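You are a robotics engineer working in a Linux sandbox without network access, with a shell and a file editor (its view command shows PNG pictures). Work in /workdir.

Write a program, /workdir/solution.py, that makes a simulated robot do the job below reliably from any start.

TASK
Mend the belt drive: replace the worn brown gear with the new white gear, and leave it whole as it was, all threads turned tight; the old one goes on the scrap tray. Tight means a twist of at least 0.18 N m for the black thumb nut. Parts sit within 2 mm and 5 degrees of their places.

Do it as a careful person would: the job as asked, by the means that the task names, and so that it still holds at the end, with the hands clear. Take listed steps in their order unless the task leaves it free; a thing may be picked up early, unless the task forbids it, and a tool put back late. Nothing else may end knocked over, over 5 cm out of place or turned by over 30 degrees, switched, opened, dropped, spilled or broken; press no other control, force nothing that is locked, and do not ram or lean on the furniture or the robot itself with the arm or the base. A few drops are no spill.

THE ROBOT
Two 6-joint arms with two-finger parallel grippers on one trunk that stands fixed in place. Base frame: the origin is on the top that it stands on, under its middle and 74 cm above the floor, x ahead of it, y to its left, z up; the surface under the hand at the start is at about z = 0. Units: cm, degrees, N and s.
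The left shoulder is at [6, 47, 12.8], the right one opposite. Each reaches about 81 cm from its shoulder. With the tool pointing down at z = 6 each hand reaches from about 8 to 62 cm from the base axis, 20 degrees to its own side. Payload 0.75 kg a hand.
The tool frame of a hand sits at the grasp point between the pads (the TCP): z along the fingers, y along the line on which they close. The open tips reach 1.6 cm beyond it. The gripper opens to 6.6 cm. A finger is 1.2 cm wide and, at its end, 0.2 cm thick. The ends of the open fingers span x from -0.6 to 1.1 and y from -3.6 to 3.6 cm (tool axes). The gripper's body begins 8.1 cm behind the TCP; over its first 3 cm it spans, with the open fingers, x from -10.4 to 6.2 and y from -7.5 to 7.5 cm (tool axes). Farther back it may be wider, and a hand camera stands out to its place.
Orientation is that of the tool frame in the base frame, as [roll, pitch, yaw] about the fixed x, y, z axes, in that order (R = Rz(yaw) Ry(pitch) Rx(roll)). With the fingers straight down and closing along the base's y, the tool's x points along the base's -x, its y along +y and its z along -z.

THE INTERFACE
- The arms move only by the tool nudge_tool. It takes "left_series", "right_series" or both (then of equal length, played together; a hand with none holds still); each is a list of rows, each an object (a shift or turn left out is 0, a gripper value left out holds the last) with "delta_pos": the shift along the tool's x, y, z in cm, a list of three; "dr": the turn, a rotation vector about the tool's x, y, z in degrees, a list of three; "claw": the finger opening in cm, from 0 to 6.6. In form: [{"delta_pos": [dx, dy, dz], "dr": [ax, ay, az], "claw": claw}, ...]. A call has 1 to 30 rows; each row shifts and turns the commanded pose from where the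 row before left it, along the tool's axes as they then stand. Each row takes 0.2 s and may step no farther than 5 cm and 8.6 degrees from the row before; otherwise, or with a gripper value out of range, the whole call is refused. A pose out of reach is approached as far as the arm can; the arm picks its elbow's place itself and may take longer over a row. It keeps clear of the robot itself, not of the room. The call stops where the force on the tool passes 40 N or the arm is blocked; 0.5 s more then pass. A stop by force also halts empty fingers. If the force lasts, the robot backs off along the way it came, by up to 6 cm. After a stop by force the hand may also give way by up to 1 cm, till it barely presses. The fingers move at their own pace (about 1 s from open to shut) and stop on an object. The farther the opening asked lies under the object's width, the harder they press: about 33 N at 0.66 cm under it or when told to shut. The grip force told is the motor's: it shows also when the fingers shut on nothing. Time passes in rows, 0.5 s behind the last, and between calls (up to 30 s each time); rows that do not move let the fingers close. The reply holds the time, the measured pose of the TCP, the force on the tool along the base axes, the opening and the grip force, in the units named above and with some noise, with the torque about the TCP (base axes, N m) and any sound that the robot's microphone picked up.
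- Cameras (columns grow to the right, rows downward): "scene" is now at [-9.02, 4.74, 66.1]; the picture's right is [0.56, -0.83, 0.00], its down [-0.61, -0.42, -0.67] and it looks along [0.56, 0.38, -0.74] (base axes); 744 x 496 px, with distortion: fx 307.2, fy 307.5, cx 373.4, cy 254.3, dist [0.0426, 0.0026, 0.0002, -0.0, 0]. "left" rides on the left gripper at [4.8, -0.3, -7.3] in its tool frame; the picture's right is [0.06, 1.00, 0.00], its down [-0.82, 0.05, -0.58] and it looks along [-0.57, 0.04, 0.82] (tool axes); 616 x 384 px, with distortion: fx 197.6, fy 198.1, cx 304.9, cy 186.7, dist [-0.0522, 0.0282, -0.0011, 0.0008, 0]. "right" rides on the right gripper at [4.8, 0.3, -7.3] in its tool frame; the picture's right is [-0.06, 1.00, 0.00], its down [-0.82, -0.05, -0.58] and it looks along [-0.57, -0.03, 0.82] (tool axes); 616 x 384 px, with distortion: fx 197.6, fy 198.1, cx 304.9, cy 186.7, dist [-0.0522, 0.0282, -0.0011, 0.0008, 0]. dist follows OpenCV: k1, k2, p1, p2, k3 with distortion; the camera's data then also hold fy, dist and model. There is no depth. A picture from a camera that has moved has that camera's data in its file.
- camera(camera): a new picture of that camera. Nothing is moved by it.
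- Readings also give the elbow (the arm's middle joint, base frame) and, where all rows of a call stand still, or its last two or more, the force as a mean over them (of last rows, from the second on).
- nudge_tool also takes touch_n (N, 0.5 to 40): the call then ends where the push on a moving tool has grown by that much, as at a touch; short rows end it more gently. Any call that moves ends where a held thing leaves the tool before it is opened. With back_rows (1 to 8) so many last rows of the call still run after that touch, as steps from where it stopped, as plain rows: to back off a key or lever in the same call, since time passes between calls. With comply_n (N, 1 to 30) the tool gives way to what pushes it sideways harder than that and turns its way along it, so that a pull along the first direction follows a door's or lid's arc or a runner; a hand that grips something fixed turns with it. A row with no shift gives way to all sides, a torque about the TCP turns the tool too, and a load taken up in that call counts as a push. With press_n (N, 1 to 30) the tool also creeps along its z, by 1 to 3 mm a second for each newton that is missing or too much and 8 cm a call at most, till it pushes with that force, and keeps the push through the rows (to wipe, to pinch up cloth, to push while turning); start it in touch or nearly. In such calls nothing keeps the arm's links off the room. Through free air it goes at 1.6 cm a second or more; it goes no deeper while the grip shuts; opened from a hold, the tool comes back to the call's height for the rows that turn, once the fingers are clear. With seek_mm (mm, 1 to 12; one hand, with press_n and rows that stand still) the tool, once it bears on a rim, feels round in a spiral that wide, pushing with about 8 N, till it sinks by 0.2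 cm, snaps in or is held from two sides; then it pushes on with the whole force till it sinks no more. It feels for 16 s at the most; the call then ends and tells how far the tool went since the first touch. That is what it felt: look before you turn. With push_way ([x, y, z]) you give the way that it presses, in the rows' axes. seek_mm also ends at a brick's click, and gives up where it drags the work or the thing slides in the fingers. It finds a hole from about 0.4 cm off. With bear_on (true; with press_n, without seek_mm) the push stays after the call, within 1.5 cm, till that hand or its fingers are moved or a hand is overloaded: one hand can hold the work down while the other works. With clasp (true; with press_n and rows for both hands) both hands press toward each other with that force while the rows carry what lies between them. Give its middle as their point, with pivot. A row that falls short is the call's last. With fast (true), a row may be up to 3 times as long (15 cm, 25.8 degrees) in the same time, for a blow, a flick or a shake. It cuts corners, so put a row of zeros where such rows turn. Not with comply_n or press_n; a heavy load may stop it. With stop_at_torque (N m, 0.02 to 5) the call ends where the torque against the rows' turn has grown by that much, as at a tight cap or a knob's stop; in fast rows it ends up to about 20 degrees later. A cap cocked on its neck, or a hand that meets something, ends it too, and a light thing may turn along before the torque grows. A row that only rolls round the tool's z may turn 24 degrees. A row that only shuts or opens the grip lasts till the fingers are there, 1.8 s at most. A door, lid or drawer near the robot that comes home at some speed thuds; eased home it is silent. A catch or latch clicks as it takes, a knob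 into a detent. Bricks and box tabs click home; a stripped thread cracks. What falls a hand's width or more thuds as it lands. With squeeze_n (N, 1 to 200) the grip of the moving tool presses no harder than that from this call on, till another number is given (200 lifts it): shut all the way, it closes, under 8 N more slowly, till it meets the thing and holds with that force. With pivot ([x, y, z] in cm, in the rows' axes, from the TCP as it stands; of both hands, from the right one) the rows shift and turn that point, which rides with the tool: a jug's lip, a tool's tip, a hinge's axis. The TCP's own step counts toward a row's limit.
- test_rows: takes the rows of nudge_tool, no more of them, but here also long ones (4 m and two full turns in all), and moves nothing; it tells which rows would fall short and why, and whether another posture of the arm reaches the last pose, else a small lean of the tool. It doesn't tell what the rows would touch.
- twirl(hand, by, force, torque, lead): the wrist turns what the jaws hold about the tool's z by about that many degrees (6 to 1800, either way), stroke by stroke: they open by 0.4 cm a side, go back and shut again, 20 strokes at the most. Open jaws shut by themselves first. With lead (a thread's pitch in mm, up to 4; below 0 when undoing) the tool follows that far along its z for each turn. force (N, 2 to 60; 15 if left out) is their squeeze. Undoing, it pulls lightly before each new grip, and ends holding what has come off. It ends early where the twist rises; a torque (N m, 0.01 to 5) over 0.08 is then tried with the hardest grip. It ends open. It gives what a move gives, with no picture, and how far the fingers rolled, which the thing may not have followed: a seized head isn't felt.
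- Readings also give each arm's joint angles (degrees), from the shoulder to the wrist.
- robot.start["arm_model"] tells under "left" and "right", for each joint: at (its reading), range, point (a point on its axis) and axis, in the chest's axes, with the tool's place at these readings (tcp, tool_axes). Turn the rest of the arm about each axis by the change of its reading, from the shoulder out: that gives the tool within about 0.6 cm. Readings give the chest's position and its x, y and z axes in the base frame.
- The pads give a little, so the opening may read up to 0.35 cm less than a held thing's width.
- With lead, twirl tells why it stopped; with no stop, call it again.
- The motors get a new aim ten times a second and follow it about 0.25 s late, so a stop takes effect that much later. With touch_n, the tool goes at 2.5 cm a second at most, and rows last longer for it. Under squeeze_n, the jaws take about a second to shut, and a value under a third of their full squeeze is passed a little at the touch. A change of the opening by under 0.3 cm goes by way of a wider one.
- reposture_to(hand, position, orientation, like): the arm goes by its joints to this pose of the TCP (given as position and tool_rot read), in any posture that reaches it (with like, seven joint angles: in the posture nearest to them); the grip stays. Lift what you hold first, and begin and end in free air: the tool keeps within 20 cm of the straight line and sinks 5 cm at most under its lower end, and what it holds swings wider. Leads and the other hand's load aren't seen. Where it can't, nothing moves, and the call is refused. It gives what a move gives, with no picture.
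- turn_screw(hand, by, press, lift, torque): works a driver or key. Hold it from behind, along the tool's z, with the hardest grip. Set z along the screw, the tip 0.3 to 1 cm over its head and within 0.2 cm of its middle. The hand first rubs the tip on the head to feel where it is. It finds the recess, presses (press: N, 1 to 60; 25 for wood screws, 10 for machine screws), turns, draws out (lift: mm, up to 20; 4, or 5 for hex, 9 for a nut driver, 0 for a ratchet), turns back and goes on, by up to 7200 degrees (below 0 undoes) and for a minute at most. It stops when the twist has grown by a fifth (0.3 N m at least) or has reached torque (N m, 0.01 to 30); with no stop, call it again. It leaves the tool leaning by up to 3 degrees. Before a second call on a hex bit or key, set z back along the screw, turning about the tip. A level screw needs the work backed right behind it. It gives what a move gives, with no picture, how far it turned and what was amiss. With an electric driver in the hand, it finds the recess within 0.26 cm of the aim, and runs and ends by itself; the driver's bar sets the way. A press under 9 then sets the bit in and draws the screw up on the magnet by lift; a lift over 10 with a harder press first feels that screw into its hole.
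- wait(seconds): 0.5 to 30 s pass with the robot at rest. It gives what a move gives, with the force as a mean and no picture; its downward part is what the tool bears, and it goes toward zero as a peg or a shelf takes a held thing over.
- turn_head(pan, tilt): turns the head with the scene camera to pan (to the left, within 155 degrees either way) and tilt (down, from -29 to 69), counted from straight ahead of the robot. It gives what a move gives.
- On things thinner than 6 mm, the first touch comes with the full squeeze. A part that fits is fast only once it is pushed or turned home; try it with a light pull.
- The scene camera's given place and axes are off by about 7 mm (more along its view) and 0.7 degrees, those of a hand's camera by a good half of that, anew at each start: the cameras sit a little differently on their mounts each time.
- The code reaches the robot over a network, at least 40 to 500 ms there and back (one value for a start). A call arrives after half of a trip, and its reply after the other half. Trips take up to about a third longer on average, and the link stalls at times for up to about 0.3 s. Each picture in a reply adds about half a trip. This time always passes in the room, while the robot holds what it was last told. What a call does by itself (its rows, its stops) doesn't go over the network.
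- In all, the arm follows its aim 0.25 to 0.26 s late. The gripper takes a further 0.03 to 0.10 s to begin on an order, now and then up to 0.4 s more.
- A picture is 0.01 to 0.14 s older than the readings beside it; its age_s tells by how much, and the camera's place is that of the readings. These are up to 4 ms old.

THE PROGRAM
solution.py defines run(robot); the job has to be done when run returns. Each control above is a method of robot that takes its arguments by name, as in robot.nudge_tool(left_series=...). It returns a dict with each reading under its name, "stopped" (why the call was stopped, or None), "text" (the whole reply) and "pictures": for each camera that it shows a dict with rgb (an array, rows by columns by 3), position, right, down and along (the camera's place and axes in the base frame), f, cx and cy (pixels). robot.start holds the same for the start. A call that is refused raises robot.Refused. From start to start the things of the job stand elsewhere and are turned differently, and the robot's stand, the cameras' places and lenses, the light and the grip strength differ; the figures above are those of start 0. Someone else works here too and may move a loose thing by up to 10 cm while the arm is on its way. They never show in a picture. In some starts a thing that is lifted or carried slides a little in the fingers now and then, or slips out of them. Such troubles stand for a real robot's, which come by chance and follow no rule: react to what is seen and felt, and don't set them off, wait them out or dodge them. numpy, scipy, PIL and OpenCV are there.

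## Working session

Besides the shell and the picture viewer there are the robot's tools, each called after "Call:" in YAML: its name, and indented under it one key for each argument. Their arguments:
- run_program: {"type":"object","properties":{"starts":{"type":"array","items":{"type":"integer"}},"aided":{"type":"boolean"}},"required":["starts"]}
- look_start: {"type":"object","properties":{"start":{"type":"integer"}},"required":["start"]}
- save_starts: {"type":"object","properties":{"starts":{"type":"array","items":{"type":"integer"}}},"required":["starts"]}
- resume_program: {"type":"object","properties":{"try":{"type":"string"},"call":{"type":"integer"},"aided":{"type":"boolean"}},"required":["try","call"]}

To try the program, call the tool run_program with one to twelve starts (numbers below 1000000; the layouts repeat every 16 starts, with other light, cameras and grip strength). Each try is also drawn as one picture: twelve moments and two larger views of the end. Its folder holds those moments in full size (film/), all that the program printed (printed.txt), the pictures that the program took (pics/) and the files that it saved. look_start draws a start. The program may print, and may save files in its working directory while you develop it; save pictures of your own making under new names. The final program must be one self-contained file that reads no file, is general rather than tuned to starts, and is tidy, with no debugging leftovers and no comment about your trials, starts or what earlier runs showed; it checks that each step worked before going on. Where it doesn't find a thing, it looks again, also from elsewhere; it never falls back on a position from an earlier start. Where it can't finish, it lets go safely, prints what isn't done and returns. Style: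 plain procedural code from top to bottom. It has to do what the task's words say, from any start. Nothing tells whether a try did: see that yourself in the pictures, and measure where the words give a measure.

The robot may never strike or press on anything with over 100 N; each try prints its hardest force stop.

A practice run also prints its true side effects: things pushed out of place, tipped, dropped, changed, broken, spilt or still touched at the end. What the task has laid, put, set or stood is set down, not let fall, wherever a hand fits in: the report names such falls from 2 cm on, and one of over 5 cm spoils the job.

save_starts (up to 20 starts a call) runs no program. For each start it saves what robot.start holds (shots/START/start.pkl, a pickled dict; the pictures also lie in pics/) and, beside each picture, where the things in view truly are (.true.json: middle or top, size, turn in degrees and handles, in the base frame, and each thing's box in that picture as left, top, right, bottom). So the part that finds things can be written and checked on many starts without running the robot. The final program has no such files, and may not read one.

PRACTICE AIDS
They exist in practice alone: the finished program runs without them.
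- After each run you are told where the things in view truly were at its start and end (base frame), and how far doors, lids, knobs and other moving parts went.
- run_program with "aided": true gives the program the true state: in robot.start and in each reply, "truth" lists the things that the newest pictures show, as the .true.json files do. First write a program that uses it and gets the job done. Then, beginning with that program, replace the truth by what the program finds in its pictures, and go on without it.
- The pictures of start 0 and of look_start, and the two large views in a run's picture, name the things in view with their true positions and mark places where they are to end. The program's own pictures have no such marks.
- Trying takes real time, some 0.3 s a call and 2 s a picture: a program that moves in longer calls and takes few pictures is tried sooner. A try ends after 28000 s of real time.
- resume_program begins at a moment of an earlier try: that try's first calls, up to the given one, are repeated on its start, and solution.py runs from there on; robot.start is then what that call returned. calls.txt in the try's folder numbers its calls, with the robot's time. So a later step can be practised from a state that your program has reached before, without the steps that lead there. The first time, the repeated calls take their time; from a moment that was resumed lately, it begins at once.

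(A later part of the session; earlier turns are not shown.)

Call:
run_program:
  starts: [59,60,61,62,63,48,49,51,53,54,56,57]
  aided: true

```text
start 59: the program ran to its end; ended at 844 s after 658 calls; force stops 0; side effects: none; picture: runs/015_start59/film.png
truly, at the start (base frame, cm): white gear middle [49.7, 20.2, 1.5], turned -49.0 degrees; blue gear middle [39.5, 13.5, 7.5], turned -90.0 degrees; gear cover middle [39.5, 17.0, 10.1], turned -90.0 degrees; black thumb nut middle [39.5, 25.8, 10.0], turned -90.0 degrees; black thumb nut middle [39.5, 8.2, 10.0], turned -90.0 degrees; worn brown gear middle [39.5, 17.8, 6.9], turned -90.0 degrees; scrap tray top [41.5, -10.0, 0.4], turned -93.0 degrees; scrap tray middle [41.5, -10.0, 1.1], turned -93.0 degrees; orange bridge middle [21.0, -18.0, 1.1], turned -86.0 degrees; green sensor middle [36.5, -29.5, 2.8], turned -90.0 degrees; sensor stand middle [36.5, -29.5, 0.9], turned -90.0 degrees; blue pusher middle [15.0, -34.0, 2.5], turned -98.0 degrees; drive leaflet middle [65.5, 15.8, 13.3], turned -89.0 degrees
truly, at the end (base frame, cm): white gear middle [39.5, 17.7, 6.9], turned 88.0 degrees; blue gear middle [39.5, 13.5, 7.5], turned -91.0 degrees; gear cover middle [39.6, 16.9, 10.1], turned -90.0 degrees; black thumb nut middle [39.5, 25.8, 10.0], turned -164.0 degrees; black thumb nut middle [39.5, 8.2, 10.0], turned -149.0 degrees; worn brown gear middle [41.3, -10.2, 1.9], turned -108.0 degrees; scrap tray top [41.5, -10.0, 0.4], turned -93.0 degrees; scrap tray middle [41.5, -10.0, 1.1], turned -93.0 degrees; green sensor middle [36.5, -29.5, 2.8], turned -90.0 degrees; orange bridge middle [21.0, -18.0, 1.1], turned -86.0 degrees; blue pusher middle [15.0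, -34.0, 2.5], turned -98.0 degrees; sensor stand middle [36.5, -29.5, 0.9], turned -90.0 degrees; drive leaflet middle [65.5, 15.8, 13.3], turned -89.0 degrees
calls 659 pics 96 cpu 51

start 60: the program ran to its end; ended at 813 s after 632 calls; force stops 0; side effects: none; picture: runs/015_start60/film.png
truly, at the start (base frame, cm): white gear middle [32.2, 35.8, 1.5], turned -99.0 degrees; blue gear middle [29.5, 13.5, 7.5], turned -90.0 degrees; gear cover middle [29.5, 17.0, 10.1], turned -90.0 degrees; black thumb nut middle [29.5, 25.8, 10.0], turned -90.0 degrees; black thumb nut middle [29.5, 8.2, 10.0], turned -90.0 degrees; worn brown gear middle [29.5, 17.8, 6.9], turned -90.0 degrees; scrap tray top [31.5, -10.0, 0.4], turned -93.0 degrees; green sensor middle [26.5, -29.5, 2.8], turned -90.0 degrees; sensor stand middle [26.5, -29.5, 0.9], turned -90.0 degrees; feeder leaflet middle [57.4, -64.0, 13.3], turned -90.0 degrees; blue pusher middle [5.0, -34.0, 2.5], turned -98.0 degrees; drive leaflet middle [55.6, 6.6, 13.3], turned -97.0 degrees
truly, at the end (base frame, cm): white gear middle [29.5, 17.8, 6.9], turned -74.0 degrees; blue gear middle [29.5, 13.5, 7.5], turned -85.0 degrees; gear cover middle [29.6, 16.9, 10.1], turned -90.0 degrees; black thumb nut middle [29.5, 25.8, 10.0], turned 165.0 degrees; black thumb nut middle [29.5, 8.2, 10.0], turned -139.0 degrees; worn brown gear middle [31.0, -10.3, 1.9], turned -104.0 degrees; scrap tray top [31.5, -10.0, 0.4], turned -93.0 degrees; scrap tray middle [31.5, -10.0, 1.1], turned -93.0 degrees; green sensor middle [26.5, -29.5, 2.8], turned -90.0 degrees; orange bridge middle [11.0, -18.0, 1.1], turned -86.0 degrees; drive leaflet middle [55.6, 6.6, 13.3], turned -97.0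 degrees; sensor stand middle [26.5, -29.5, 0.9], turned -90.0 degrees; feeder leaflet middle [57.4, -64.0, 13.3], turned -90.0 degrees; blue pusher middle [5.0, -34.0, 2.5], turned -98.0 degrees
calls 633 pics 96 cpu 49

start 61: the program ran to its end; ended at 862 s after 587 calls; force stops 0; side effects: none; picture: runs/015_start61/film.png
truly, at the start (base frame, cm): white gear middle [43.6, 27.8, 1.5], turned 17.0 degrees; blue gear middle [34.5, 23.5, 7.5], turned -90.0 degrees; gear cover middle [34.5, 27.0, 10.1], turned -90.0 degrees; black thumb nut middle [34.5, 35.8, 10.0], turned -90.0 degrees; black thumb nut middle [34.5, 18.2, 10.0], turned -90.0 degrees; worn brown gear middle [34.5, 27.8, 6.9], turned -90.0 degrees; scrap tray top [36.5, 0.0, 0.4], turned -93.0 degrees; green sensor middle [31.5, -19.5, 2.8], turned -90.0 degrees; feeder leaflet middle [62.4, -54.0, 13.3], turned -90.0 degrees; sensor stand middle [31.5, -19.5, 0.9], turned -90.0 degrees; drive leaflet middle [61.5, 24.2, 13.3], turned -86.0 degrees; blue pusher middle [10.0, -24.0, 2.5], turned -98.0 degrees
truly, at the end (base frame, cm): white gear middle [34.5, 27.8, 6.9], turned -178.0 degrees; blue gear middle [34.5, 23.5, 7.5], turned -85.0 degrees; gear cover middle [34.6, 26.9, 10.1], turned -90.0 degrees; black thumb nut middle [34.5, 35.8, 10.0], turned -180.0 degrees; black thumb nut middle [34.5, 18.2, 10.0], turned -154.0 degrees; worn brown gear middle [36.6, -0.3, 1.9], turned -113.0 degrees; scrap tray top [36.5, 0.0, 0.4], turned -93.0 degrees; scrap tray middle [36.5, 0.0, 1.1], turned -93.0 degrees; green sensor middle [31.5, -19.5, 2.8], turned -90.0 degrees; orange bridge middle [16.0, -8.0, 1.1], turned -86.0 degrees; sensor stand middle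 [31.5, -19.5, 0.9], turned -90.0 degrees; drive leaflet middle [61.5, 24.2, 13.3], turned -86.0 degrees; feeder leaflet middle [62.4, -54.0, 13.3], turned -90.0 degrees; blue pusher middle [10.0, -24.0, 2.5], turned -98.0 degrees
calls 588 pics 97 cpu 51

start 62: the program ran to its end; ended at 971 s after 632 calls; force stops 0; side effects: none; picture: runs/015_start62/film.png
truly, at the start (base frame, cm): white gear middle [12.9, 35.2, 1.5], turned -71.0 degrees; blue gear middle [34.5, 23.5, 7.5], turned -90.0 degrees; gear cover middle [34.5, 27.0, 10.1], turned -90.0 degrees; black thumb nut middle [34.5, 35.8, 10.0], turned -90.0 degrees; black thumb nut middle [34.5, 18.2, 10.0], turned -90.0 degrees; worn brown gear middle [34.5, 27.8, 6.9], turned -90.0 degrees; scrap tray top [36.5, 0.0, 0.4], turned -93.0 degrees; drive leaflet middle [55.4, 39.3, 13.3], turned -103.0 degrees; green sensor middle [31.5, -19.5, 2.8], turned -90.0 degrees; feeder leaflet middle [62.4, -54.0, 13.3], turned -90.0 degrees; sensor stand middle [31.5, -19.5, 0.9], turned -90.0 degrees; blue pusher middle [10.0, -24.0, 2.5], turned -98.0 degrees
truly, at the end (base frame, cm): white gear middle [34.5, 27.7, 6.9], turned -11.0 degrees; blue gear middle [34.5, 23.5, 7.5], turned -90.0 degrees; gear cover middle [34.5, 26.9, 10.1], turned -90.0 degrees; black thumb nut middle [34.5, 35.8, 10.0], turned 103.0 degrees; black thumb nut middle [34.5, 18.2, 10.0], turned 150.0 degrees; worn brown gear middle [36.7, 0.0, 1.9], turned -112.0 degrees; scrap tray top [36.5, 0.0, 0.4], turned -93.0 degrees; scrap tray middle [36.5, 0.0, 1.1], turned -93.0 degrees; green sensor middle [31.5, -19.5, 2.8], turned -90.0 degrees; orange bridge middle [16.0, -8.0, 1.1], turned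 -86.0 degrees; sensor stand middle [31.5, -19.5, 0.9], turned -90.0 degrees; feeder leaflet middle [62.4, -54.0, 13.3], turned -90.0 degrees; blue pusher middle [10.0, -24.0, 2.5], turned -98.0 degrees; drive leaflet middle [55.4, 39.3, 13.3], turned -103.0 degrees
calls 633 pics 99 cpu 52

start 63: the program ran to its end; ended at 839 s after 655 calls; force stops 0; side effects: none; picture: runs/015_start63/film.png
truly, at the start (base frame, cm): white gear middle [34.8, 48.8, 1.5], turned 65.0 degrees; blue gear middle [34.5, 18.5, 7.5], turned -90.0 degrees; gear cover middle [34.5, 22.0, 10.1], turned -90.0 degrees; black thumb nut middle [34.5, 30.8, 10.0], turned -90.0 degrees; black thumb nut middle [34.5, 13.2, 10.0], turned -90.0 degrees; worn brown gear middle [34.5, 22.8, 6.9], turned -90.0 degrees; scrap tray top [36.5, -5.0, 0.4], turned -93.0 degrees; green sensor middle [31.5, -24.5, 2.8], turned -90.0 degrees; sensor stand middle [31.5, -24.5, 0.9], turned -90.0 degrees; blue pusher middle [10.0, -29.0, 2.5], turned -98.0 degrees; feeder leaflet middle [62.4, -59.0, 13.3], turned -90.0 degrees; drive leaflet middle [58.5, 25.2, 13.3], turned -83.0 degrees
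truly, at the end (base frame, cm): white gear middle [34.5, 22.8, 6.9], turned 62.0 degrees; blue gear middle [34.5, 18.5, 7.5], turned -90.0 degrees; gear cover middle [34.6, 21.9, 10.1], turned -90.0 degrees; black thumb nut middle [34.5, 30.8, 10.0], turned -165.0 degrees; black thumb nut middle [34.5, 13.2, 10.0], turned 123.0 degrees; worn brown gear middle [36.2, -5.2, 1.9], turned -109.0 degrees; scrap tray top [36.5, -5.0, 0.4], turned -93.0 degrees; scrap tray middle [36.5, -5.0, 1.1], turned -93.0 degrees; green sensor middle [31.5, -24.5, 2.8], turned -90.0 degrees; orange bridge middle [16.0, -13.0, 1.1], turned -86.0 degrees; sensor stand middle [31.5, -24.5, 0.9], turned -90.0 degrees; drive leaflet middle [58.5, 25.2, 13.3], turned -83.0 degrees; blue pusher middle [10.0, -29.0, 2.5], turned -98.0 degrees; feeder leaflet middle [62.4, -59.0, 13.3], turned -90.0 degrees
calls 656 pics 99 cpu 53

start 48: the program ran to its end; ended at 892 s after 632 calls; force stops 0; side effects: none; picture: runs/015_start48/film.png
truly, at the start (base frame, cm): white gear middle [37.6, 30.7, 1.5], turned -112.0 degrees; blue gear middle [29.5, 23.5, 7.5], turned -90.0 degrees; gear cover middle [29.5, 27.0, 10.1], turned -90.0 degrees; black thumb nut middle [29.5, 35.8, 10.0], turned -90.0 degrees; black thumb nut middle [29.5, 18.2, 10.0], turned -90.0 degrees; worn brown gear middle [29.5, 27.8, 6.9], turned -90.0 degrees; scrap tray top [31.5, 0.0, 0.4], turned -93.0 degrees; feeder leaflet middle [57.4, -54.0, 13.3], turned -90.0 degrees; drive leaflet middle [56.4, 27.8, 13.3], turned -86.0 degrees; green sensor middle [26.5, -19.5, 2.8], turned -90.0 degrees; sensor stand middle [26.5, -19.5, 0.9], turned -90.0 degrees
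truly, at the end (base frame, cm): white gear middle [29.5, 27.7, 6.9], turned 65.0 degrees; blue gear middle [29.5, 23.5, 7.5], turned -91.0 degrees; gear cover middle [29.6, 27.0, 10.1], turned -90.0 degrees; black thumb nut middle [29.5, 35.8, 10.0], turned -169.0 degrees; black thumb nut middle [29.5, 18.2, 10.0], turned 172.0 degrees; worn brown gear middle [31.9, -0.1, 1.9], turned -151.0 degrees; scrap tray top [31.5, 0.0, 0.4], turned -93.0 degrees; scrap tray middle [31.5, 0.0, 1.1], turned -93.0 degrees; green sensor middle [26.5, -19.5, 2.8], turned -90.0 degrees; sensor stand middle [26.5, -19.5, 0.9], turned -90.0 degrees; orange bridge middle [11.0, -8.0, 1.1], turned -86.0 degrees; feeder leaflet middle [57.4, -54.0, 13.3], turned -90.0 degrees; drive leaflet middle [56.4, 27.8, 13.3], turned -86.0 degrees; blue pusher middle [5.0, -24.0, 2.5], turned -98.0 degrees
calls 633 pics 99 cpu 51

start 49: the program ran to its end; ended at 1092 s after 695 calls; force stops 0; side effects: none; picture: runs/015_start49/film.png
truly, at the start (base frame, cm): white gear middle [25.7, 40.2, 1.5], turned -163.0 degrees; blue gear middle [39.5, 23.5, 7.5], turned -90.0 degrees; gear cover middle [39.5, 27.0, 10.1], turned -90.0 degrees; black thumb nut middle [39.5, 35.8, 10.0], turned -90.0 degrees; black thumb nut middle [39.5, 18.2, 10.0], turned -90.0 degrees; worn brown gear middle [39.5, 27.8, 6.9], turned -90.0 degrees; scrap tray top [41.5, 0.0, 0.4], turned -93.0 degrees; drive leaflet middle [59.7, 30.7, 13.3], turned -103.0 degrees; green sensor middle [36.5, -19.5, 2.8], turned -90.0 degrees; blue pusher middle [15.0, -24.0, 2.5], turned -98.0 degrees; sensor stand middle [36.5, -19.5, 0.9], turned -90.0 degrees; feeder leaflet middle [67.4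, -54.0, 13.3], turned -90.0 degrees
truly, at the end (base frame, cm): white gear middle [39.5, 27.7, 6.9], turned -143.0 degrees; blue gear middle [39.5, 23.5, 7.5], turned -91.0 degrees; gear cover middle [39.5, 27.0, 10.1], turned -90.0 degrees; black thumb nut middle [39.5, 35.8, 10.0], turned 179.0 degrees; black thumb nut middle [39.5, 18.2, 10.0], turned -155.0 degrees; worn brown gear middle [41.4, -0.1, 1.9], turned -113.0 degrees; scrap tray top [41.5, 0.0, 0.4], turned -93.0 degrees; scrap tray middle [41.5, 0.0, 1.1], turned -93.0 degrees; green sensor middle [36.5, -19.5, 2.8], turned -90.0 degrees; orange bridge middle [21.0, -8.0, 1.1], turned -86.0 degrees; sensor stand middle [36.5, -19.5, 0.9], turned -90.0 degrees; drive leaflet middle [59.7, 30.7, 13.3], turned -103.0 degrees; blue pusher middle [15.0, -24.0, 2.5], turned -98.0 degrees; feeder leaflet middle [67.4, -54.0, 13.3], turned -90.0 degrees
white gear: it is nowhere to be seen
calls 696 pics 103 cpu 55

start 51: the program ran to its end; ended at 909 s after 678 calls; force stops 0; side effects: none; picture: runs/015_start51/film.png
truly, at the start (base frame, cm): white gear middle [38.9, 37.0, 1.5], turned -161.0 degrees; blue gear middle [39.5, 13.5, 7.5], turned -90.0 degrees; gear cover middle [39.5, 17.0, 10.1], turned -90.0 degrees; black thumb nut middle [39.5, 25.8, 10.0], turned -90.0 degrees; black thumb nut middle [39.5, 8.2, 10.0], turned -90.0 degrees; worn brown gear middle [39.5, 17.8, 6.9], turned -90.0 degrees; scrap tray top [41.5, -10.0, 0.4], turned -93.0 degrees; green sensor middle [36.5, -29.5, 2.8], turned -90.0 degrees; blue pusher middle [15.0, -34.0, 2.5], turned -98.0 degrees; sensor stand middle [36.5, -29.5, 0.9], turned -90.0 degrees; orange bridge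 middle [21.0, -18.0, 1.1], turned -86.0 degrees
truly, at the end (base frame, cm): white gear middle [39.5, 17.7, 6.9], turned -144.0 degrees; blue gear middle [39.5, 13.5, 7.5], turned -90.0 degrees; gear cover middle [39.6, 17.0, 10.1], turned -90.0 degrees; black thumb nut middle [39.5, 25.8, 10.0], turned 85.0 degrees; black thumb nut middle [39.5, 8.2, 10.0], turned -152.0 degrees; worn brown gear middle [41.8, -10.4, 1.9], turned -107.0 degrees; scrap tray top [41.5, -10.0, 0.4], turned -93.0 degrees; scrap tray middle [41.5, -10.0, 1.1], turned -93.0 degrees; orange bridge middle [21.0, -18.0, 1.1], turned -86.0 degrees; drive leaflet middle [62.1, 8.4, 13.3], turned -88.0 degrees; green sensor middle [36.5, -29.5, 2.8], turned -90.0 degrees; sensor stand middle [36.5, -29.5, 0.9], turned -90.0 degrees; blue pusher middle [15.0, -34.0, 2.5], turned -98.0 degrees
calls 679 pics 96 cpu 50

start 53: the program ran to its end; ended at 986 s after 651 calls; force stops 0; side effects: none; picture: runs/015_start53/film.png
truly, at the start (base frame, cm): white gear middle [38.9, 21.6, 1.5], turned 97.0 degrees; blue gear middle [29.5, 23.5, 7.5], turned -90.0 degrees; gear cover middle [29.5, 27.0, 10.1], turned -90.0 degrees; black thumb nut middle [29.5, 35.8, 10.0], turned -90.0 degrees; black thumb nut middle [29.5, 18.2, 10.0], turned -90.0 degrees; worn brown gear middle [29.5, 27.8, 6.9], turned -90.0 degrees; scrap tray top [31.5, 0.0, 0.4], turned -93.0 degrees; feeder leaflet middle [57.4, -54.0, 13.3], turned -90.0 degrees; green sensor middle [26.5, -19.5, 2.8], turned -90.0 degrees; drive leaflet middle [55.6, 18.2, 13.3], turned -95.0 degrees; sensor stand middle [26.5, -19.5, 0.9], turned -90.0 degrees
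truly, at the end (base frame, cm): white gear middle [29.5, 27.7, 6.9], turned -106.0 degrees; blue gear middle [29.5, 23.5, 7.5], turned -91.0 degrees; gear cover middle [29.5, 26.9, 10.1], turned -90.0 degrees; black thumb nut middle [29.5, 35.8, 10.0], turned 176.0 degrees; black thumb nut middle [29.5, 18.2, 10.0], turned 128.0 degrees; worn brown gear middle [31.4, 0.4, 1.9], turned -152.0 degrees; scrap tray top [31.5, 0.0, 0.4], turned -93.0 degrees; scrap tray middle [31.5, 0.0, 1.1], turned -93.0 degrees; green sensor middle [26.5, -19.5, 2.8], turned -90.0 degrees; sensor stand middle [26.5, -19.5, 0.9], turned -90.0 degrees; orange bridge middle [11.0, -8.0, 1.1], turned -86.0 degrees; drive leaflet middle [55.6, 18.2, 13.3], turned -95.0 degrees; feeder leaflet middle [57.4, -54.0, 13.3], turned -90.0 degrees; blue pusher middle [5.0, -24.0, 2.5], turned -98.0 degrees
calls 652 pics 101 cpu 52

start 54: the program ran to its end; ended at 1040 s after 612 calls; force stops 0; side effects: none; picture: runs/015_start54/film.png
truly, at the start (base frame, cm): white gear middle [35.2, 33.2, 1.5], turned -158.0 degrees; blue gear middle [24.5, 18.5, 7.5], turned -90.0 degrees; gear cover middle [24.5, 22.0, 10.1], turned -90.0 degrees; black thumb nut middle [24.5, 30.8, 10.0], turned -90.0 degrees; black thumb nut middle [24.5, 13.2, 10.0], turned -90.0 degrees; worn brown gear middle [24.5, 22.8, 6.9], turned -90.0 degrees; scrap tray top [26.5, -5.0, 0.4], turned -93.0 degrees; feeder leaflet middle [52.4, -59.0, 13.3], turned -90.0 degrees; green sensor middle [21.5, -24.5, 2.8], turned -90.0 degrees; sensor stand middle [21.5, -24.5, 0.9], turned -90.0 degrees; drive leaflet middle [51.3, 16.3, 13.3], turned -89.0 degrees
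truly, at the end (base frame, cm): white gear middle [24.5, 22.7, 6.9], turned -14.0 degrees; blue gear middle [24.5, 18.5, 7.5], turned -91.0 degrees; gear cover middle [24.5, 21.9, 10.1], turned -90.0 degrees; black thumb nut middle [24.5, 30.8, 10.0], turned -161.0 degrees; black thumb nut middle [24.5, 13.2, 10.0], turned -167.0 degrees; worn brown gear middle [26.8, -5.3, 1.9], turned -106.0 degrees; scrap tray top [26.5, -5.0, 0.4], turned -93.0 degrees; scrap tray middle [26.5, -5.0, 1.1], turned -93.0 degrees; green sensor middle [21.5, -24.5, 2.8], turned -90.0 degrees; sensor stand middle [21.5, -24.5, 0.9], turned -90.0 degrees; orange bridge middle [6.0, -13.0, 1.1], turned -86.0 degrees; drive leaflet middle [51.3, 16.3, 13.3], turned -89.0 degrees; feeder leaflet middle [52.4, -59.0, 13.3], turned -90.0 degrees; blue pusher middle [0.0, -29.0, 2.5], turned -98.0 degrees
cover: it isn't where it was
calls 613 pics 99 cpu 54

start 56: the program ran to its end; ended at 809 s after 638 calls; force stops 0; side effects: none; picture: runs/015_start56/film.png
truly, at the start (base frame, cm): white gear middle [11.7, 32.9, 1.5], turned -100.0 degrees; blue gear middle [29.5, 13.5, 7.5], turned -90.0 degrees; gear cover middle [29.5, 17.0, 10.1], turned -90.0 degrees; black thumb nut middle [29.5, 25.8, 10.0], turned -90.0 degrees; black thumb nut middle [29.5, 8.2, 10.0], turned -90.0 degrees; worn brown gear middle [29.5, 17.8, 6.9], turned -90.0 degrees; scrap tray top [31.5, -10.0, 0.4], turned -93.0 degrees; drive leaflet middle [51.0, 20.5, 13.3], turned -88.0 degrees; green sensor middle [26.5, -29.5, 2.8], turned -90.0 degrees; sensor stand middle [26.5, -29.5, 0.9], turned -90.0 degrees; feeder leaflet middle [57.4, -64.0, 13.3], turned -90.0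 degrees; blue pusher middle [5.0, -34.0, 2.5], turned -98.0 degrees
truly, at the end (base frame, cm): white gear middle [29.4, 17.7, 6.9], turned -29.0 degrees; blue gear middle [29.5, 13.5, 7.5], turned -92.0 degrees; gear cover middle [29.6, 17.0, 10.1], turned -90.0 degrees; black thumb nut middle [29.5, 25.8, 10.0], turned -153.0 degrees; black thumb nut middle [29.5, 8.2, 10.0], turned 173.0 degrees; worn brown gear middle [31.9, -10.3, 1.9], turned -104.0 degrees; scrap tray top [31.5, -10.0, 0.4], turned -93.0 degrees; scrap tray middle [31.5, -10.0, 1.1], turned -93.0 degrees; green sensor middle [26.5, -29.5, 2.8], turned -90.0 degrees; orange bridge middle [11.0, -18.0, 1.1], turned -86.0 degrees; sensor stand middle [26.5, -29.5, 0.9], turned -90.0 degrees; drive leaflet middle [51.0, 20.5, 13.3], turned -88.0 degrees; feeder leaflet middle [57.4, -64.0, 13.3], turned -90.0 degrees; blue pusher middle [5.0, -34.0, 2.5], turned -98.0 degrees
calls 639 pics 96 cpu 49

start 57: the program ran to its end; ended at 817 s after 584 calls; force stops 0; side effects: none; picture: runs/015_start57/film.png
truly, at the start (base frame, cm): white gear middle [12.0, 17.0, 1.5], turned -155.0 degrees; blue gear middle [29.5, 23.5, 7.5], turned -90.0 degrees; gear cover middle [29.5, 27.0, 10.1], turned -90.0 degrees; black thumb nut middle [29.5, 35.8, 10.0], turned -90.0 degrees; black thumb nut middle [29.5, 18.2, 10.0], turned -90.0 degrees; worn brown gear middle [29.5, 27.8, 6.9], turned -90.0 degrees; scrap tray top [31.5, 0.0, 0.4], turned -93.0 degrees; drive leaflet middle [51.7, 34.3, 13.3], turned -102.0 degrees; feeder leaflet middle [57.4, -54.0, 13.3], turned -90.0 degrees; green sensor middle [26.5, -19.5, 2.8], turned -90.0 degrees; sensor stand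 middle [26.5, -19.5, 0.9], turned -90.0 degrees; scrap tray middle [31.5, 0.0, 1.1], turned -93.0 degrees
truly, at the end (base frame, cm): white gear middle [29.5, 27.7, 6.9], turned -77.0 degrees; blue gear middle [29.5, 23.5, 7.5], turned -97.0 degrees; gear cover middle [29.5, 26.9, 10.1], turned -90.0 degrees; black thumb nut middle [29.5, 35.8, 10.0], turned -151.0 degrees; black thumb nut middle [29.5, 18.2, 10.0], turned -167.0 degrees; worn brown gear middle [31.6, -0.3, 1.9], turned -151.0 degrees; scrap tray top [31.5, 0.0, 0.4], turned -93.0 degrees; scrap tray middle [31.5, 0.0, 1.1], turned -93.0 degrees; green sensor middle [26.5, -19.5, 2.8], turned -90.0 degrees; sensor stand middle [26.5, -19.5, 0.9], turned -90.0 degrees; orange bridge middle [11.0, -8.0, 1.1], turned -86.0 degrees; feeder leaflet middle [57.4, -54.0, 13.3], turned -90.0 degrees; drive leaflet middle [51.7, 34.3, 13.3], turned -102.0 degrees; blue pusher middle [5.0, -24.0, 2.5], turned -98.0 degrees
calls 585 pics 94 cpu 48
```

```bash
cd /workdir && wc -l src/*.py && cat dev/build.sh && cat dev/sb.sh && ls runs
```

```text
   16 src/00_head.py
  210 src/20_fit.py
   69 src/30_shapes.py
  184 src/40_arm.py
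  231 src/50_see.py
   69 src/55_room.py
  363 src/60_job.py
   35 src/90_run.py
 1177 total
#!/bin/bash
# build.sh dev [experiment.py] | final
cd /workdir
if [ "$1" = final ]; then cat src/*.py | grep -v '#DEV' > solution.py
else cat src/*.py $2 dev/devtail.py > solution.py; fi
python3 -c "import ast;ast.parse(open('solution.py').read())" && wc -l solution.py
#!/bin/bash
# context of setbacks: sb.sh prefix [n]
for d in /workdir/runs/$1*; do grep -v -E 'settle|offsets' $d/say.txt | grep -m${3:-2} -B${2:-6} -E 'SETBACK' | cut -c1-170 | sed "1i --- $(basename $d)"; done
002_start0
003_start0
004_start0
004_start1
004_start3
004_start6
005_start0
006_start0
007_start0
007_start11
007_start3
007_start6
008_start0
008_start11
008_start8
009_start0
009_start10
009_start11
009_start14
009_start5
009_start8
010_start8
011_start1
011_start12
011_start13
011_start15
011_start16
011_start2
011_start3
011_start4
011_start6
011_start7
011_start8
011_start9
012_start17
012_start18
012_start19
012_start20
012_start21
012_start22
012_start23
012_start24
012_start25
012_start26
012_start28
012_start30
013_start32
013_start33
013_start34
013_start35
013_start36
013_start37
013_start38
013_start39
013_start40
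013_start41
014_start32
014_start40
014_start42
014_start43
014_start44
014_start45
014_start46
014_start47
015_start48
015_start49
015_start51
015_start53
015_start54
015_start56
015_start57
015_start59
015_start60
015_start61
015_start62
015_start63
```

```bash
cd /workdir && cat src/00_head.py src/20_fit.py src/30_shapes.py
```

```text
"""Mends the belt drive with the left arm: swaps the worn brown gear for the new white one.

Poses are 4 x 4 matrices in cm, with the table at z = 0. The hand camera's mount is measured on the
fingers, and the arm's joint offsets on the drive. Each part is then located by its edges, where it
lies and again in the hand.
"""
from contextlib import suppress
from types import SimpleNamespace

import cv2
import numpy as np
from numpy.linalg import inv, norm
from scipy import ndimage
from scipy.optimize import least_squares
from scipy.spatial.transform import Rotation

# ---------------------------------------------------------------- poses and pictures

def pose(place=(0, 0, 0), axes=np.eye(3)):
    frame = np.eye(4)
    frame[:3, :3], frame[:3, 3] = axes, place
    return frame


def about_z(degrees):
    return Rotation.from_euler("z", degrees, degrees=True).as_matrix()


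def apply(frame, points):
    return np.asarray(points, float) @ frame[:3, :3].T + frame[:3, 3]


def gap(start, end):
    """Shift and rotation vector that lead from one pose to another."""
    return np.r_[end[:3, 3] - start[:3, 3], Rotation.from_matrix(end[:3, :3] @ start[:3, :3].T).as_rotvec()]


def moved(frame, step):
    return pose(frame[:3, 3] + step[:3], Rotation.from_rotvec(step[3:]).as_matrix() @ frame[:3, :3])


def yaw_of(frame):
    return np.degrees(np.arctan2(-frame[0, 1], frame[1, 1]))


def tilt_of(frame):
    return np.degrees(np.arccos(np.clip(frame[2, 2], -1, 1)))


def wrapped(angle, period=360):
    return (angle + period / 2) % period - period / 2


def camera_pose(picture):
    axes = np.array([picture["right"], picture["down"], picture["along"]], float).T
    return pose(picture["position"], Rotation.from_matrix(axes).as_matrix())


def project(picture, points):
    """Pixels of points given in the camera's frame."""
    depth = np.maximum(points[..., 2], 0.1)
    x, y = np.clip(points[..., 0] / depth, -4, 4), np.clip(points[..., 1] / depth, -4, 4)
    k1, k2, p1, p2, k3 = picture.get("dist", np.zeros(5))
    r2 = x * x + y * y
    gain = 1 + r2 * (k1 + r2 * (k2 + r2 * k3))
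    u = x * gain + 2 * p1 * x * y + p2 * (r2 + 2 * x * x)
    v = y * gain + 2 * p2 * x * y + p1 * (r2 + 2 * y * y)
    return np.stack([picture["f"] * u + picture["cx"], picture.get("fy", picture["f"]) * v + picture["cy"]], -1)


def sample(image, pixels):
    flat = pixels.reshape(-1, pixels.shape[-2], 2).astype(np.float32)
    values = cv2.remap(image.astype(np.float32), flat, None, cv2.INTER_LINEAR, borderMode=cv2.BORDER_REPLICATE)
    return values.reshape(pixels.shape[:-1] + image.shape[2:])


def in_view(picture, pixels):
    rows, columns = picture["rgb"].shape[:2]
    inside = ((pixels > 3) & (pixels < (columns - 4, rows - 4))).all(-1)
    if "fingers" in picture:
        inside &= sample(picture["fingers"], pixels) < 0.5
    return inside


# ---------------------------------------------------------------- fitting a shape's edges to a picture

def spans(count):
    """Five fractions inside each of so many equal pieces of 0..1."""
    return (np.arange(count)[:, None] + np.linspace(0.1, 0.9, 5)) / count


def line(start, end, piece=0.8):
    start, end = np.array(start, float), np.array(end, float)
    return start + spans(max(1, round(norm(end - start) / piece)))[..., None] * (end - start)


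def rim(x, y, z, radius, count=0):
    angle = 2 * np.pi * spans(count or round(5 + 9 * radius))
    return np.stack([x + radius * np.cos(angle), y + radius * np.sin(angle), np.full_like(angle, z)], -1)


def outline(shape, eye):
    """Short pieces of a shape's edges, with the contours that its cylinders and slabs show to the eye."""
    pieces = list(shape["edges"])
    for x, y, foot, top, radius in shape.get("flanks", ()):
        away = eye[:2] - (x, y)
        if norm(away) > 1.5 * radius:
            for side in (-1, 1):
                angle = np.arctan2(away[1], away[0]) + side * np.arccos(radius / norm(away))
                at = (x + radius * np.cos(angle), y + radius * np.sin(angle))
                pieces.append(line((*at, foot), (*at, top)))
    for x, y, foot, top, half_x, half_y in shape.get("slabs", ()):
        corners = np.array([(-1, -1), (1, -1), (1, 1), (-1, 1)]) * (half_x, half_y) + (x, y)
        for start, end in zip(corners, np.roll(corners, 1, 0)):
            middle = (start + end) / 2
            height = foot if (eye[:2] - middle) @ (middle - (x, y)) > 0 else top
            pieces.append(line((*start, height), (*end, height), 1.0))
    return np.concatenate(pieces)


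def joined(*members):
    """One shape out of several, each given with its place."""
    whole = {"edges": [edge + place for shape, place in members for edge in shape["edges"]]}
    for kind in ("flanks", "slabs", "solids", "sheets"):
        whole[kind] = [(x + place[0], y + place[1], foot + place[2], top + place[2], *size)
                       for shape, place in members for x, y, foot, top, *size in shape.get(kind, ())]
    return whole


def hidden(points, bodies):
    """Which points lie behind one of the bodies, each a shape with its pose, all in the camera's frame."""
    behind = np.zeros(points.shape[:-1], bool)
    for shape, frame in bodies:
        local, eye = apply(inv(frame), points), inv(frame)[:3, 3]
        way = eye - local + 1e-9
        flat, flat_way = local[..., :2], way[..., :2]
        for x, y, foot, top, radius in shape.get("solids", ()):
            ends = np.clip((np.array([foot + 0.02, top - 0.02]) - local[..., 2:]) / way[..., 2:], 0, 1)
            first, last = ends.min(-1), ends.max(-1)
            nearest = np.clip((((x, y) - flat) * flat_way).sum(-1) / (flat_way ** 2).sum(-1), first, last)
            behind |= (last > first) & (norm(flat + nearest[..., None] * flat_way - (x, y), axis=-1) < radius - 0.01)
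        for x, y, foot, top, *half in shape.get("sheets", ()):
            part = (foot - local[..., 2]) / way[..., 2]
            behind |= (part > 0) & (part < 1) & (abs(flat + part[..., None] * flat_way - (x, y)) < half).all(-1)
    return behind


def edge_candidates(picture, pixels, normals, reach):
    """Offsets and weights of the clearest steps in colour across each piece."""
    offsets = np.arange(-reach - 2, reach + 2.1, 0.5)
    across = pixels[:, :, None] + offsets[:, None] * normals[:, :, None]
    profile = sample(picture["rgb"], across).mean(1)
    slope = 2 * norm(ndimage.gaussian_filter1d(profile, 1.2, axis=1, order=1, mode="nearest"), axis=-1) / np.sqrt(3)
    before, here, after = slope[:, 2:-4], slope[:, 3:-3], slope[:, 4:-2]
    peaks = np.where((here > before) & (here >= after) & (here > 0.8), here, 0)
    places = offsets[3:-3] + 0.25 * np.clip((after - before) / np.maximum(2 * here - before - after, 1e-6), -1, 1)
    clearness = peaks / (peaks + 3) * peaks / (ndimage.maximum_filter1d(peaks, 13, axis=1) + 1e-6)
    best = np.argsort(-clearness, axis=1)[:, :int(2 + reach / 2)]
    return np.take_along_axis(places, best, 1), np.take_along_axis(clearness, best, 1)


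def best_step(slopes, offsets, weights, start, guesses, widths):
    """From many first guesses, the change of pose (in prior sigmas) that puts most pieces on edges."""
    steps = guesses
    for width in widths:
        miss = offsets - (steps @ slopes.T)[:, :, None]
        pull = weights * np.exp(-0.5 * (miss / width) ** 2)
        total = pull.sum(-1) + 1e-9
        trust = total / (total + 0.15) * weights.max(-1) / width ** 2
        normal = (trust[:, None, :] * slopes.T) @ slopes + np.eye(6)
        wanted = (trust * (pull * offsets).sum(-1) / total) @ slopes - start
        steps = np.linalg.solve(normal, wanted[..., None])[..., 0]
    miss = offsets - (steps @ slopes.T)[:, :, None]
    agreement = (weights * np.exp(-0.5 * (miss / 0.7) ** 2)).max(-1)
    winner = np.argmax(agreement.sum(-1) - 0.15 * ((steps + start) ** 2).sum(-1))
    return steps[winner], agreement[winner]


def fit(picture, shape, guess, sigma, others=(), pivot=(0, 0, 0)):
    """Pose of a shape in the camera's frame, near a guess.

    sigma is the guess's doubt in the shape's axes (cm, then degrees about the pivot). Returns the pose,
    the share of the shape's visible edges that the picture confirms, and the share that is visible.
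    """
    scale = np.r_[sigma[:3], np.radians(sigma[3:])]

    def placed(change):
        return guess @ moved(pose(pivot), change * scale) @ inv(pose(pivot))

    change = np.zeros(6)
    for attempt in range(3):
        frame = placed(change)
        pieces = outline(shape, inv(frame)[:3, 3])
        points = apply(frame, pieces)
        pixels = project(picture, points)
        seen = (in_view(picture, pixels) & (points[..., 2] > 1) & ~hidden(points, [(shape, frame), *others])).all(1)
        if seen.sum() < 6:
            return guess, 0.0, 0.0
        pieces, pixels = pieces[seen], pixels[seen]
        normals = np.gradient(pixels, axis=1)[..., ::-1] * (1, -1)
        normals /= norm(normals, axis=-1, keepdims=True) + 1e-9
        shifted = np.array([project(picture, apply(placed(change + 1e-3 * axis), pieces)) for axis in np.eye(6)])
        slopes = 1e3 * ((shifted - pixels) * normals).sum(-1).mean(-1).T
        if attempt == 0:
            reach = np.clip(np.ceil(2.5 * np.percentile(norm(slopes, axis=1), 80)), 4, 24)
            guesses = np.random.default_rng(0).normal(size=(200, 6)) * np.linspace(0, 1.5, 200)[:, None] ** 0.5
            widths = np.geomspace(max(reach / 6, 1.5), 0.7, 9)
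        else:
            reach, guesses, widths = 3, np.zeros((1, 6)), (0.8, 0.6, 0.5, 0.5)
        step, agreement = best_step(slopes, *edge_candidates(picture, pixels, normals, reach), change, guesses, widths)
        change = change + step
    return placed(change), agreement.mean(), seen.mean()


def search(picture, shape, guess, sigma, enough, others=(), pivot=(0, 0, 0), tries=40):
    """Like fit, for a rough guess: starts again at random until the picture confirms enough."""
    scale = np.r_[sigma[:3], np.radians(sigma[3:])]
    dice = np.random.default_rng(1)
    best = fit(picture, shape, guess, sigma, others, pivot)
    for attempt in range(tries):
        if best[1] > enough:
            break
        start, spread = (best[0], 0.6) if attempt % 2 else (guess, 1.2)
        start = start @ moved(pose(pivot), spread * scale * dice.normal(size=6)) @ inv(pose(pivot))
        best = max(best, fit(picture, shape, start, np.multiply(sigma, 0.5), others, pivot), key=lambda f: f[1])
    return best


# ---------------------------------------------------------------- the things of the job
# A shape lists its edges, and as (x, y, foot, top, size) its visible cylinders (flanks) and boxes (slabs)
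# and the cylinders (solids) and plates (sheets) that hide what is behind them.

POST = {"edges": [rim(0, 0, 5.21, 0.8), rim(0, 0, 8.7, 0.8), rim(0, 0, 10.52, 0.19, 5)],
        "flanks": [(0, 0, 5.3, 8.6, 0.8), (0, 0, 8.8, 10.3, 0.28)],
        "solids": [(0, 0, 5.21, 8.7, 0.8), (0, 0, 8.7, 10.3, 0.28)]}
FOOT = {"edges": [rim(0, 0, 0.5, 0.39, 6)]}
AXLES = [(0, 0.75, 5.5, 8.9, 0.295), (0, -3.5, 6.5, 8.9, 0.295), (0, -3.5, 5.25, 6.3, 0.7)]
PLATE = {"edges": [rim(0, 4.8, 6.23, 0.967), rim(0, 4.8, 6.5, 0.245), rim(0, -3.5, 6.33, 0.7), rim(0, -3.5, 5.21, 0.7)],
         "flanks": AXLES, "solids": AXLES + [(0, 4.8, 5.4, 6.0, 1.4)], "sheets": [(0, 0, 4.9, 5.2, 4.6, 10.9)],
         "slabs": [(0, 0, 5.16, 5.16, 4.45, 10.75)]
         + [(x, y, 0.25, 0.25, 0.87, 0.96) for x in (-3, 3) for y in (-11.6, 11.6)]}
FRAME = joined((PLATE, (0, 0, 0)), (POST, (0, 8.8, 0)), (POST, (0, -8.8, 0)),
               *[(FOOT, (x, y, 0)) for x in (-3, 3) for y in (-11.8, 11.8)])
NUT = {"edges": [rim(0, 0, 1.48, 1.246, 20), rim(0, 0, 1.5, 0.32), rim(0, 0, 0.54, 1.253, 20)],
       "flanks": [(0, 0, 0.6, 1.4, 1.253)], "solids": [(0, 0, 0.54, 1.48, 1.25), (0, 0, 0, 0.5, 0.7)]}
COVER = {"edges": [rim(0, 0, 2.72, 0.955), rim(0, -7.42, 0.6, 0.36, 6), rim(0, 10.18, 0.6, 0.36, 6),
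                   *[line((-2.5, y, 0.02), (2.5, y, 0.02), 1) for y in (-9.02, 11.78)]],
         "slabs": [(0, 1.38, 0.02, 0.6, 2.5, 10.4)],
         "flanks": [(0, 0, 1.3, 2.7, 0.975)], "solids": [(0, 0, 0.6, 2.72, 0.96)]}
HUB_GEAR = {"edges": [rim(0, 0, 0.78, 2.565), rim(0, 0, 0.78, 1.1), rim(0, 0, 2.17, 1.1), rim(0, 0, 2.2, 0.35)],
            "flanks": [(0, 0, 0.9, 2.0, 1.1)], "solids": [(0, 0, 0, 0.78, 3), (0, 0, 0.78, 2.17, 1.1)]}
DOUBLE_GEAR = {"edges": [rim(0, 0, 0.82, 2.567), rim(0, 0, 3.0, 1.159), rim(0, 0, 3.0, 0.34)],
               "solids": [(0, 0, 0, 0.82, 3), (0, 0, 0.82, 2.8, 1.6)]}
TRAY = {"edges": [], "slabs": [(0, 0, 2.1, 2.1, 5.5, 5.5)]}
TRAY_FLOOR = 0.4

# Colours as (log brightness, log red over green, log blue over green) against the table's, with their spreads.
BLACK = ((-1.3, 0.02, 0.01), (0.9, 0.1, 0.1))
RED = ((-0.6, 0.98, -0.11), (0.8, 0.3, 0.15))
BLUE = ((-0.7, -0.63, 0.47), (0.8, 0.22, 0.18))
BROWN = ((-0.6, 0.3, -0.37), (0.8, 0.12, 0.13))
WHITE = ((0.0, 0.04, -0.08), (0.8, 0.04, 0.04))


def kind(shape, colour, patch, radius, seat=None, grip=0.0, width=0.0, entry=0.0, thread=0.0, period=0, least=0.45):
    """Describes a thing.

    patch: height and radius of the disc that shows its colour; radius: the room it takes on the table;
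    seat: its place on the drive; grip: the TCP's height over its foot; width: between the fingers;
    entry and thread: how far over the seat it meets its pin and its thread; period: of its looks in
    yaw (0 if it is round); least: the share of its edges that a picture has to confirm.
    """
    return SimpleNamespace(**locals())


PARTS = {
    "first nut": kind(NUT, BLACK, (1.2, 1.2), 1.3, (0, 8.8, 9.3), 2.0, 2.45, 1.2, thread=0.57),
    "second nut": kind(NUT, BLACK, (1.2, 1.2), 1.3, (0, -8.8, 9.3), 2.0, 2.45, 1.2, thread=0.57),
    "cover": kind(COVER, RED, (2.2, 1.0), 3.3, (0, -1.38, 8.7), 2.85, 1.87, 1.8, period=360, least=0.3),
    "blue gear": kind(HUB_GEAR, BLUE, (0.8, 2.6), 3, (0, -3.5, 6.35), 2.75, 2.08, 3.0, least=0.38),
    "brown gear": kind(DOUBLE_GEAR, BROWN, (1.0, 2.6), 3, (0, 0.75, 5.4), 2.85, 3.02, 3.9, least=0.4),
    "white gear": kind(DOUBLE_GEAR, WHITE, (1.0, 2.6), 3, (0, 0.75, 5.4), 2.85, 3.02, 3.9),
    "tray": kind(TRAY, RED, (1.5, 5.5), 7.8, period=90),
}

# Corners on one finger (tool axes, y counted from its pad), and which of them are joined by straight edges.
FINGER = np.array([(0.855, 0.047, 1.748), (-0.122, -0.006, 1.6), (1.888, 2.419, -3.513), (-2.219, 0.579, -4.229),
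                   (1.045, 0.62, -4.315), (1.724, 0.699, -5.029), (1.354, 0.735, -5.564), (-0.868, 0.718, -5.562)])
FINGER_EDGES = [(0, 2), (0, 1), (1, 3), (4, 5), (6, 7)]
FINGER_CONTOUR = np.vstack([FINGER[[3, 1, 0, 2]], [(2.4, 2.6, -3.9), (2.4, 7, -3.9), (-3, 7, -7), (-3, 0.6, -6.5)]])
# Points on the outside of the half open hand: its fingers, their rail, and the two cameras.
HAND = np.concatenate([line(start, end, 1.5).reshape(-1, 3)[::2] * (1, side, 1) for side in (1, -1) for start, end in [
    ((0.9, 2.4, 1.7), (2.4, 5, -4)), ((-0.2, 2.4, 1.7), (-2.4, 5, -4)), ((0, 5, -4), (0, 6, -8)),
    ((2.5, 0, -8.1), (2.5, 7.5, -8.1)), ((-2.5, 0, -8.1), (-2.5, 7.5, -8.1)),
    ((2.5, 1, -8), (6.4, 1, -7)), ((-2.5, 2.2, -8.1), (-10.6, 2.2, -8.1))]])
```

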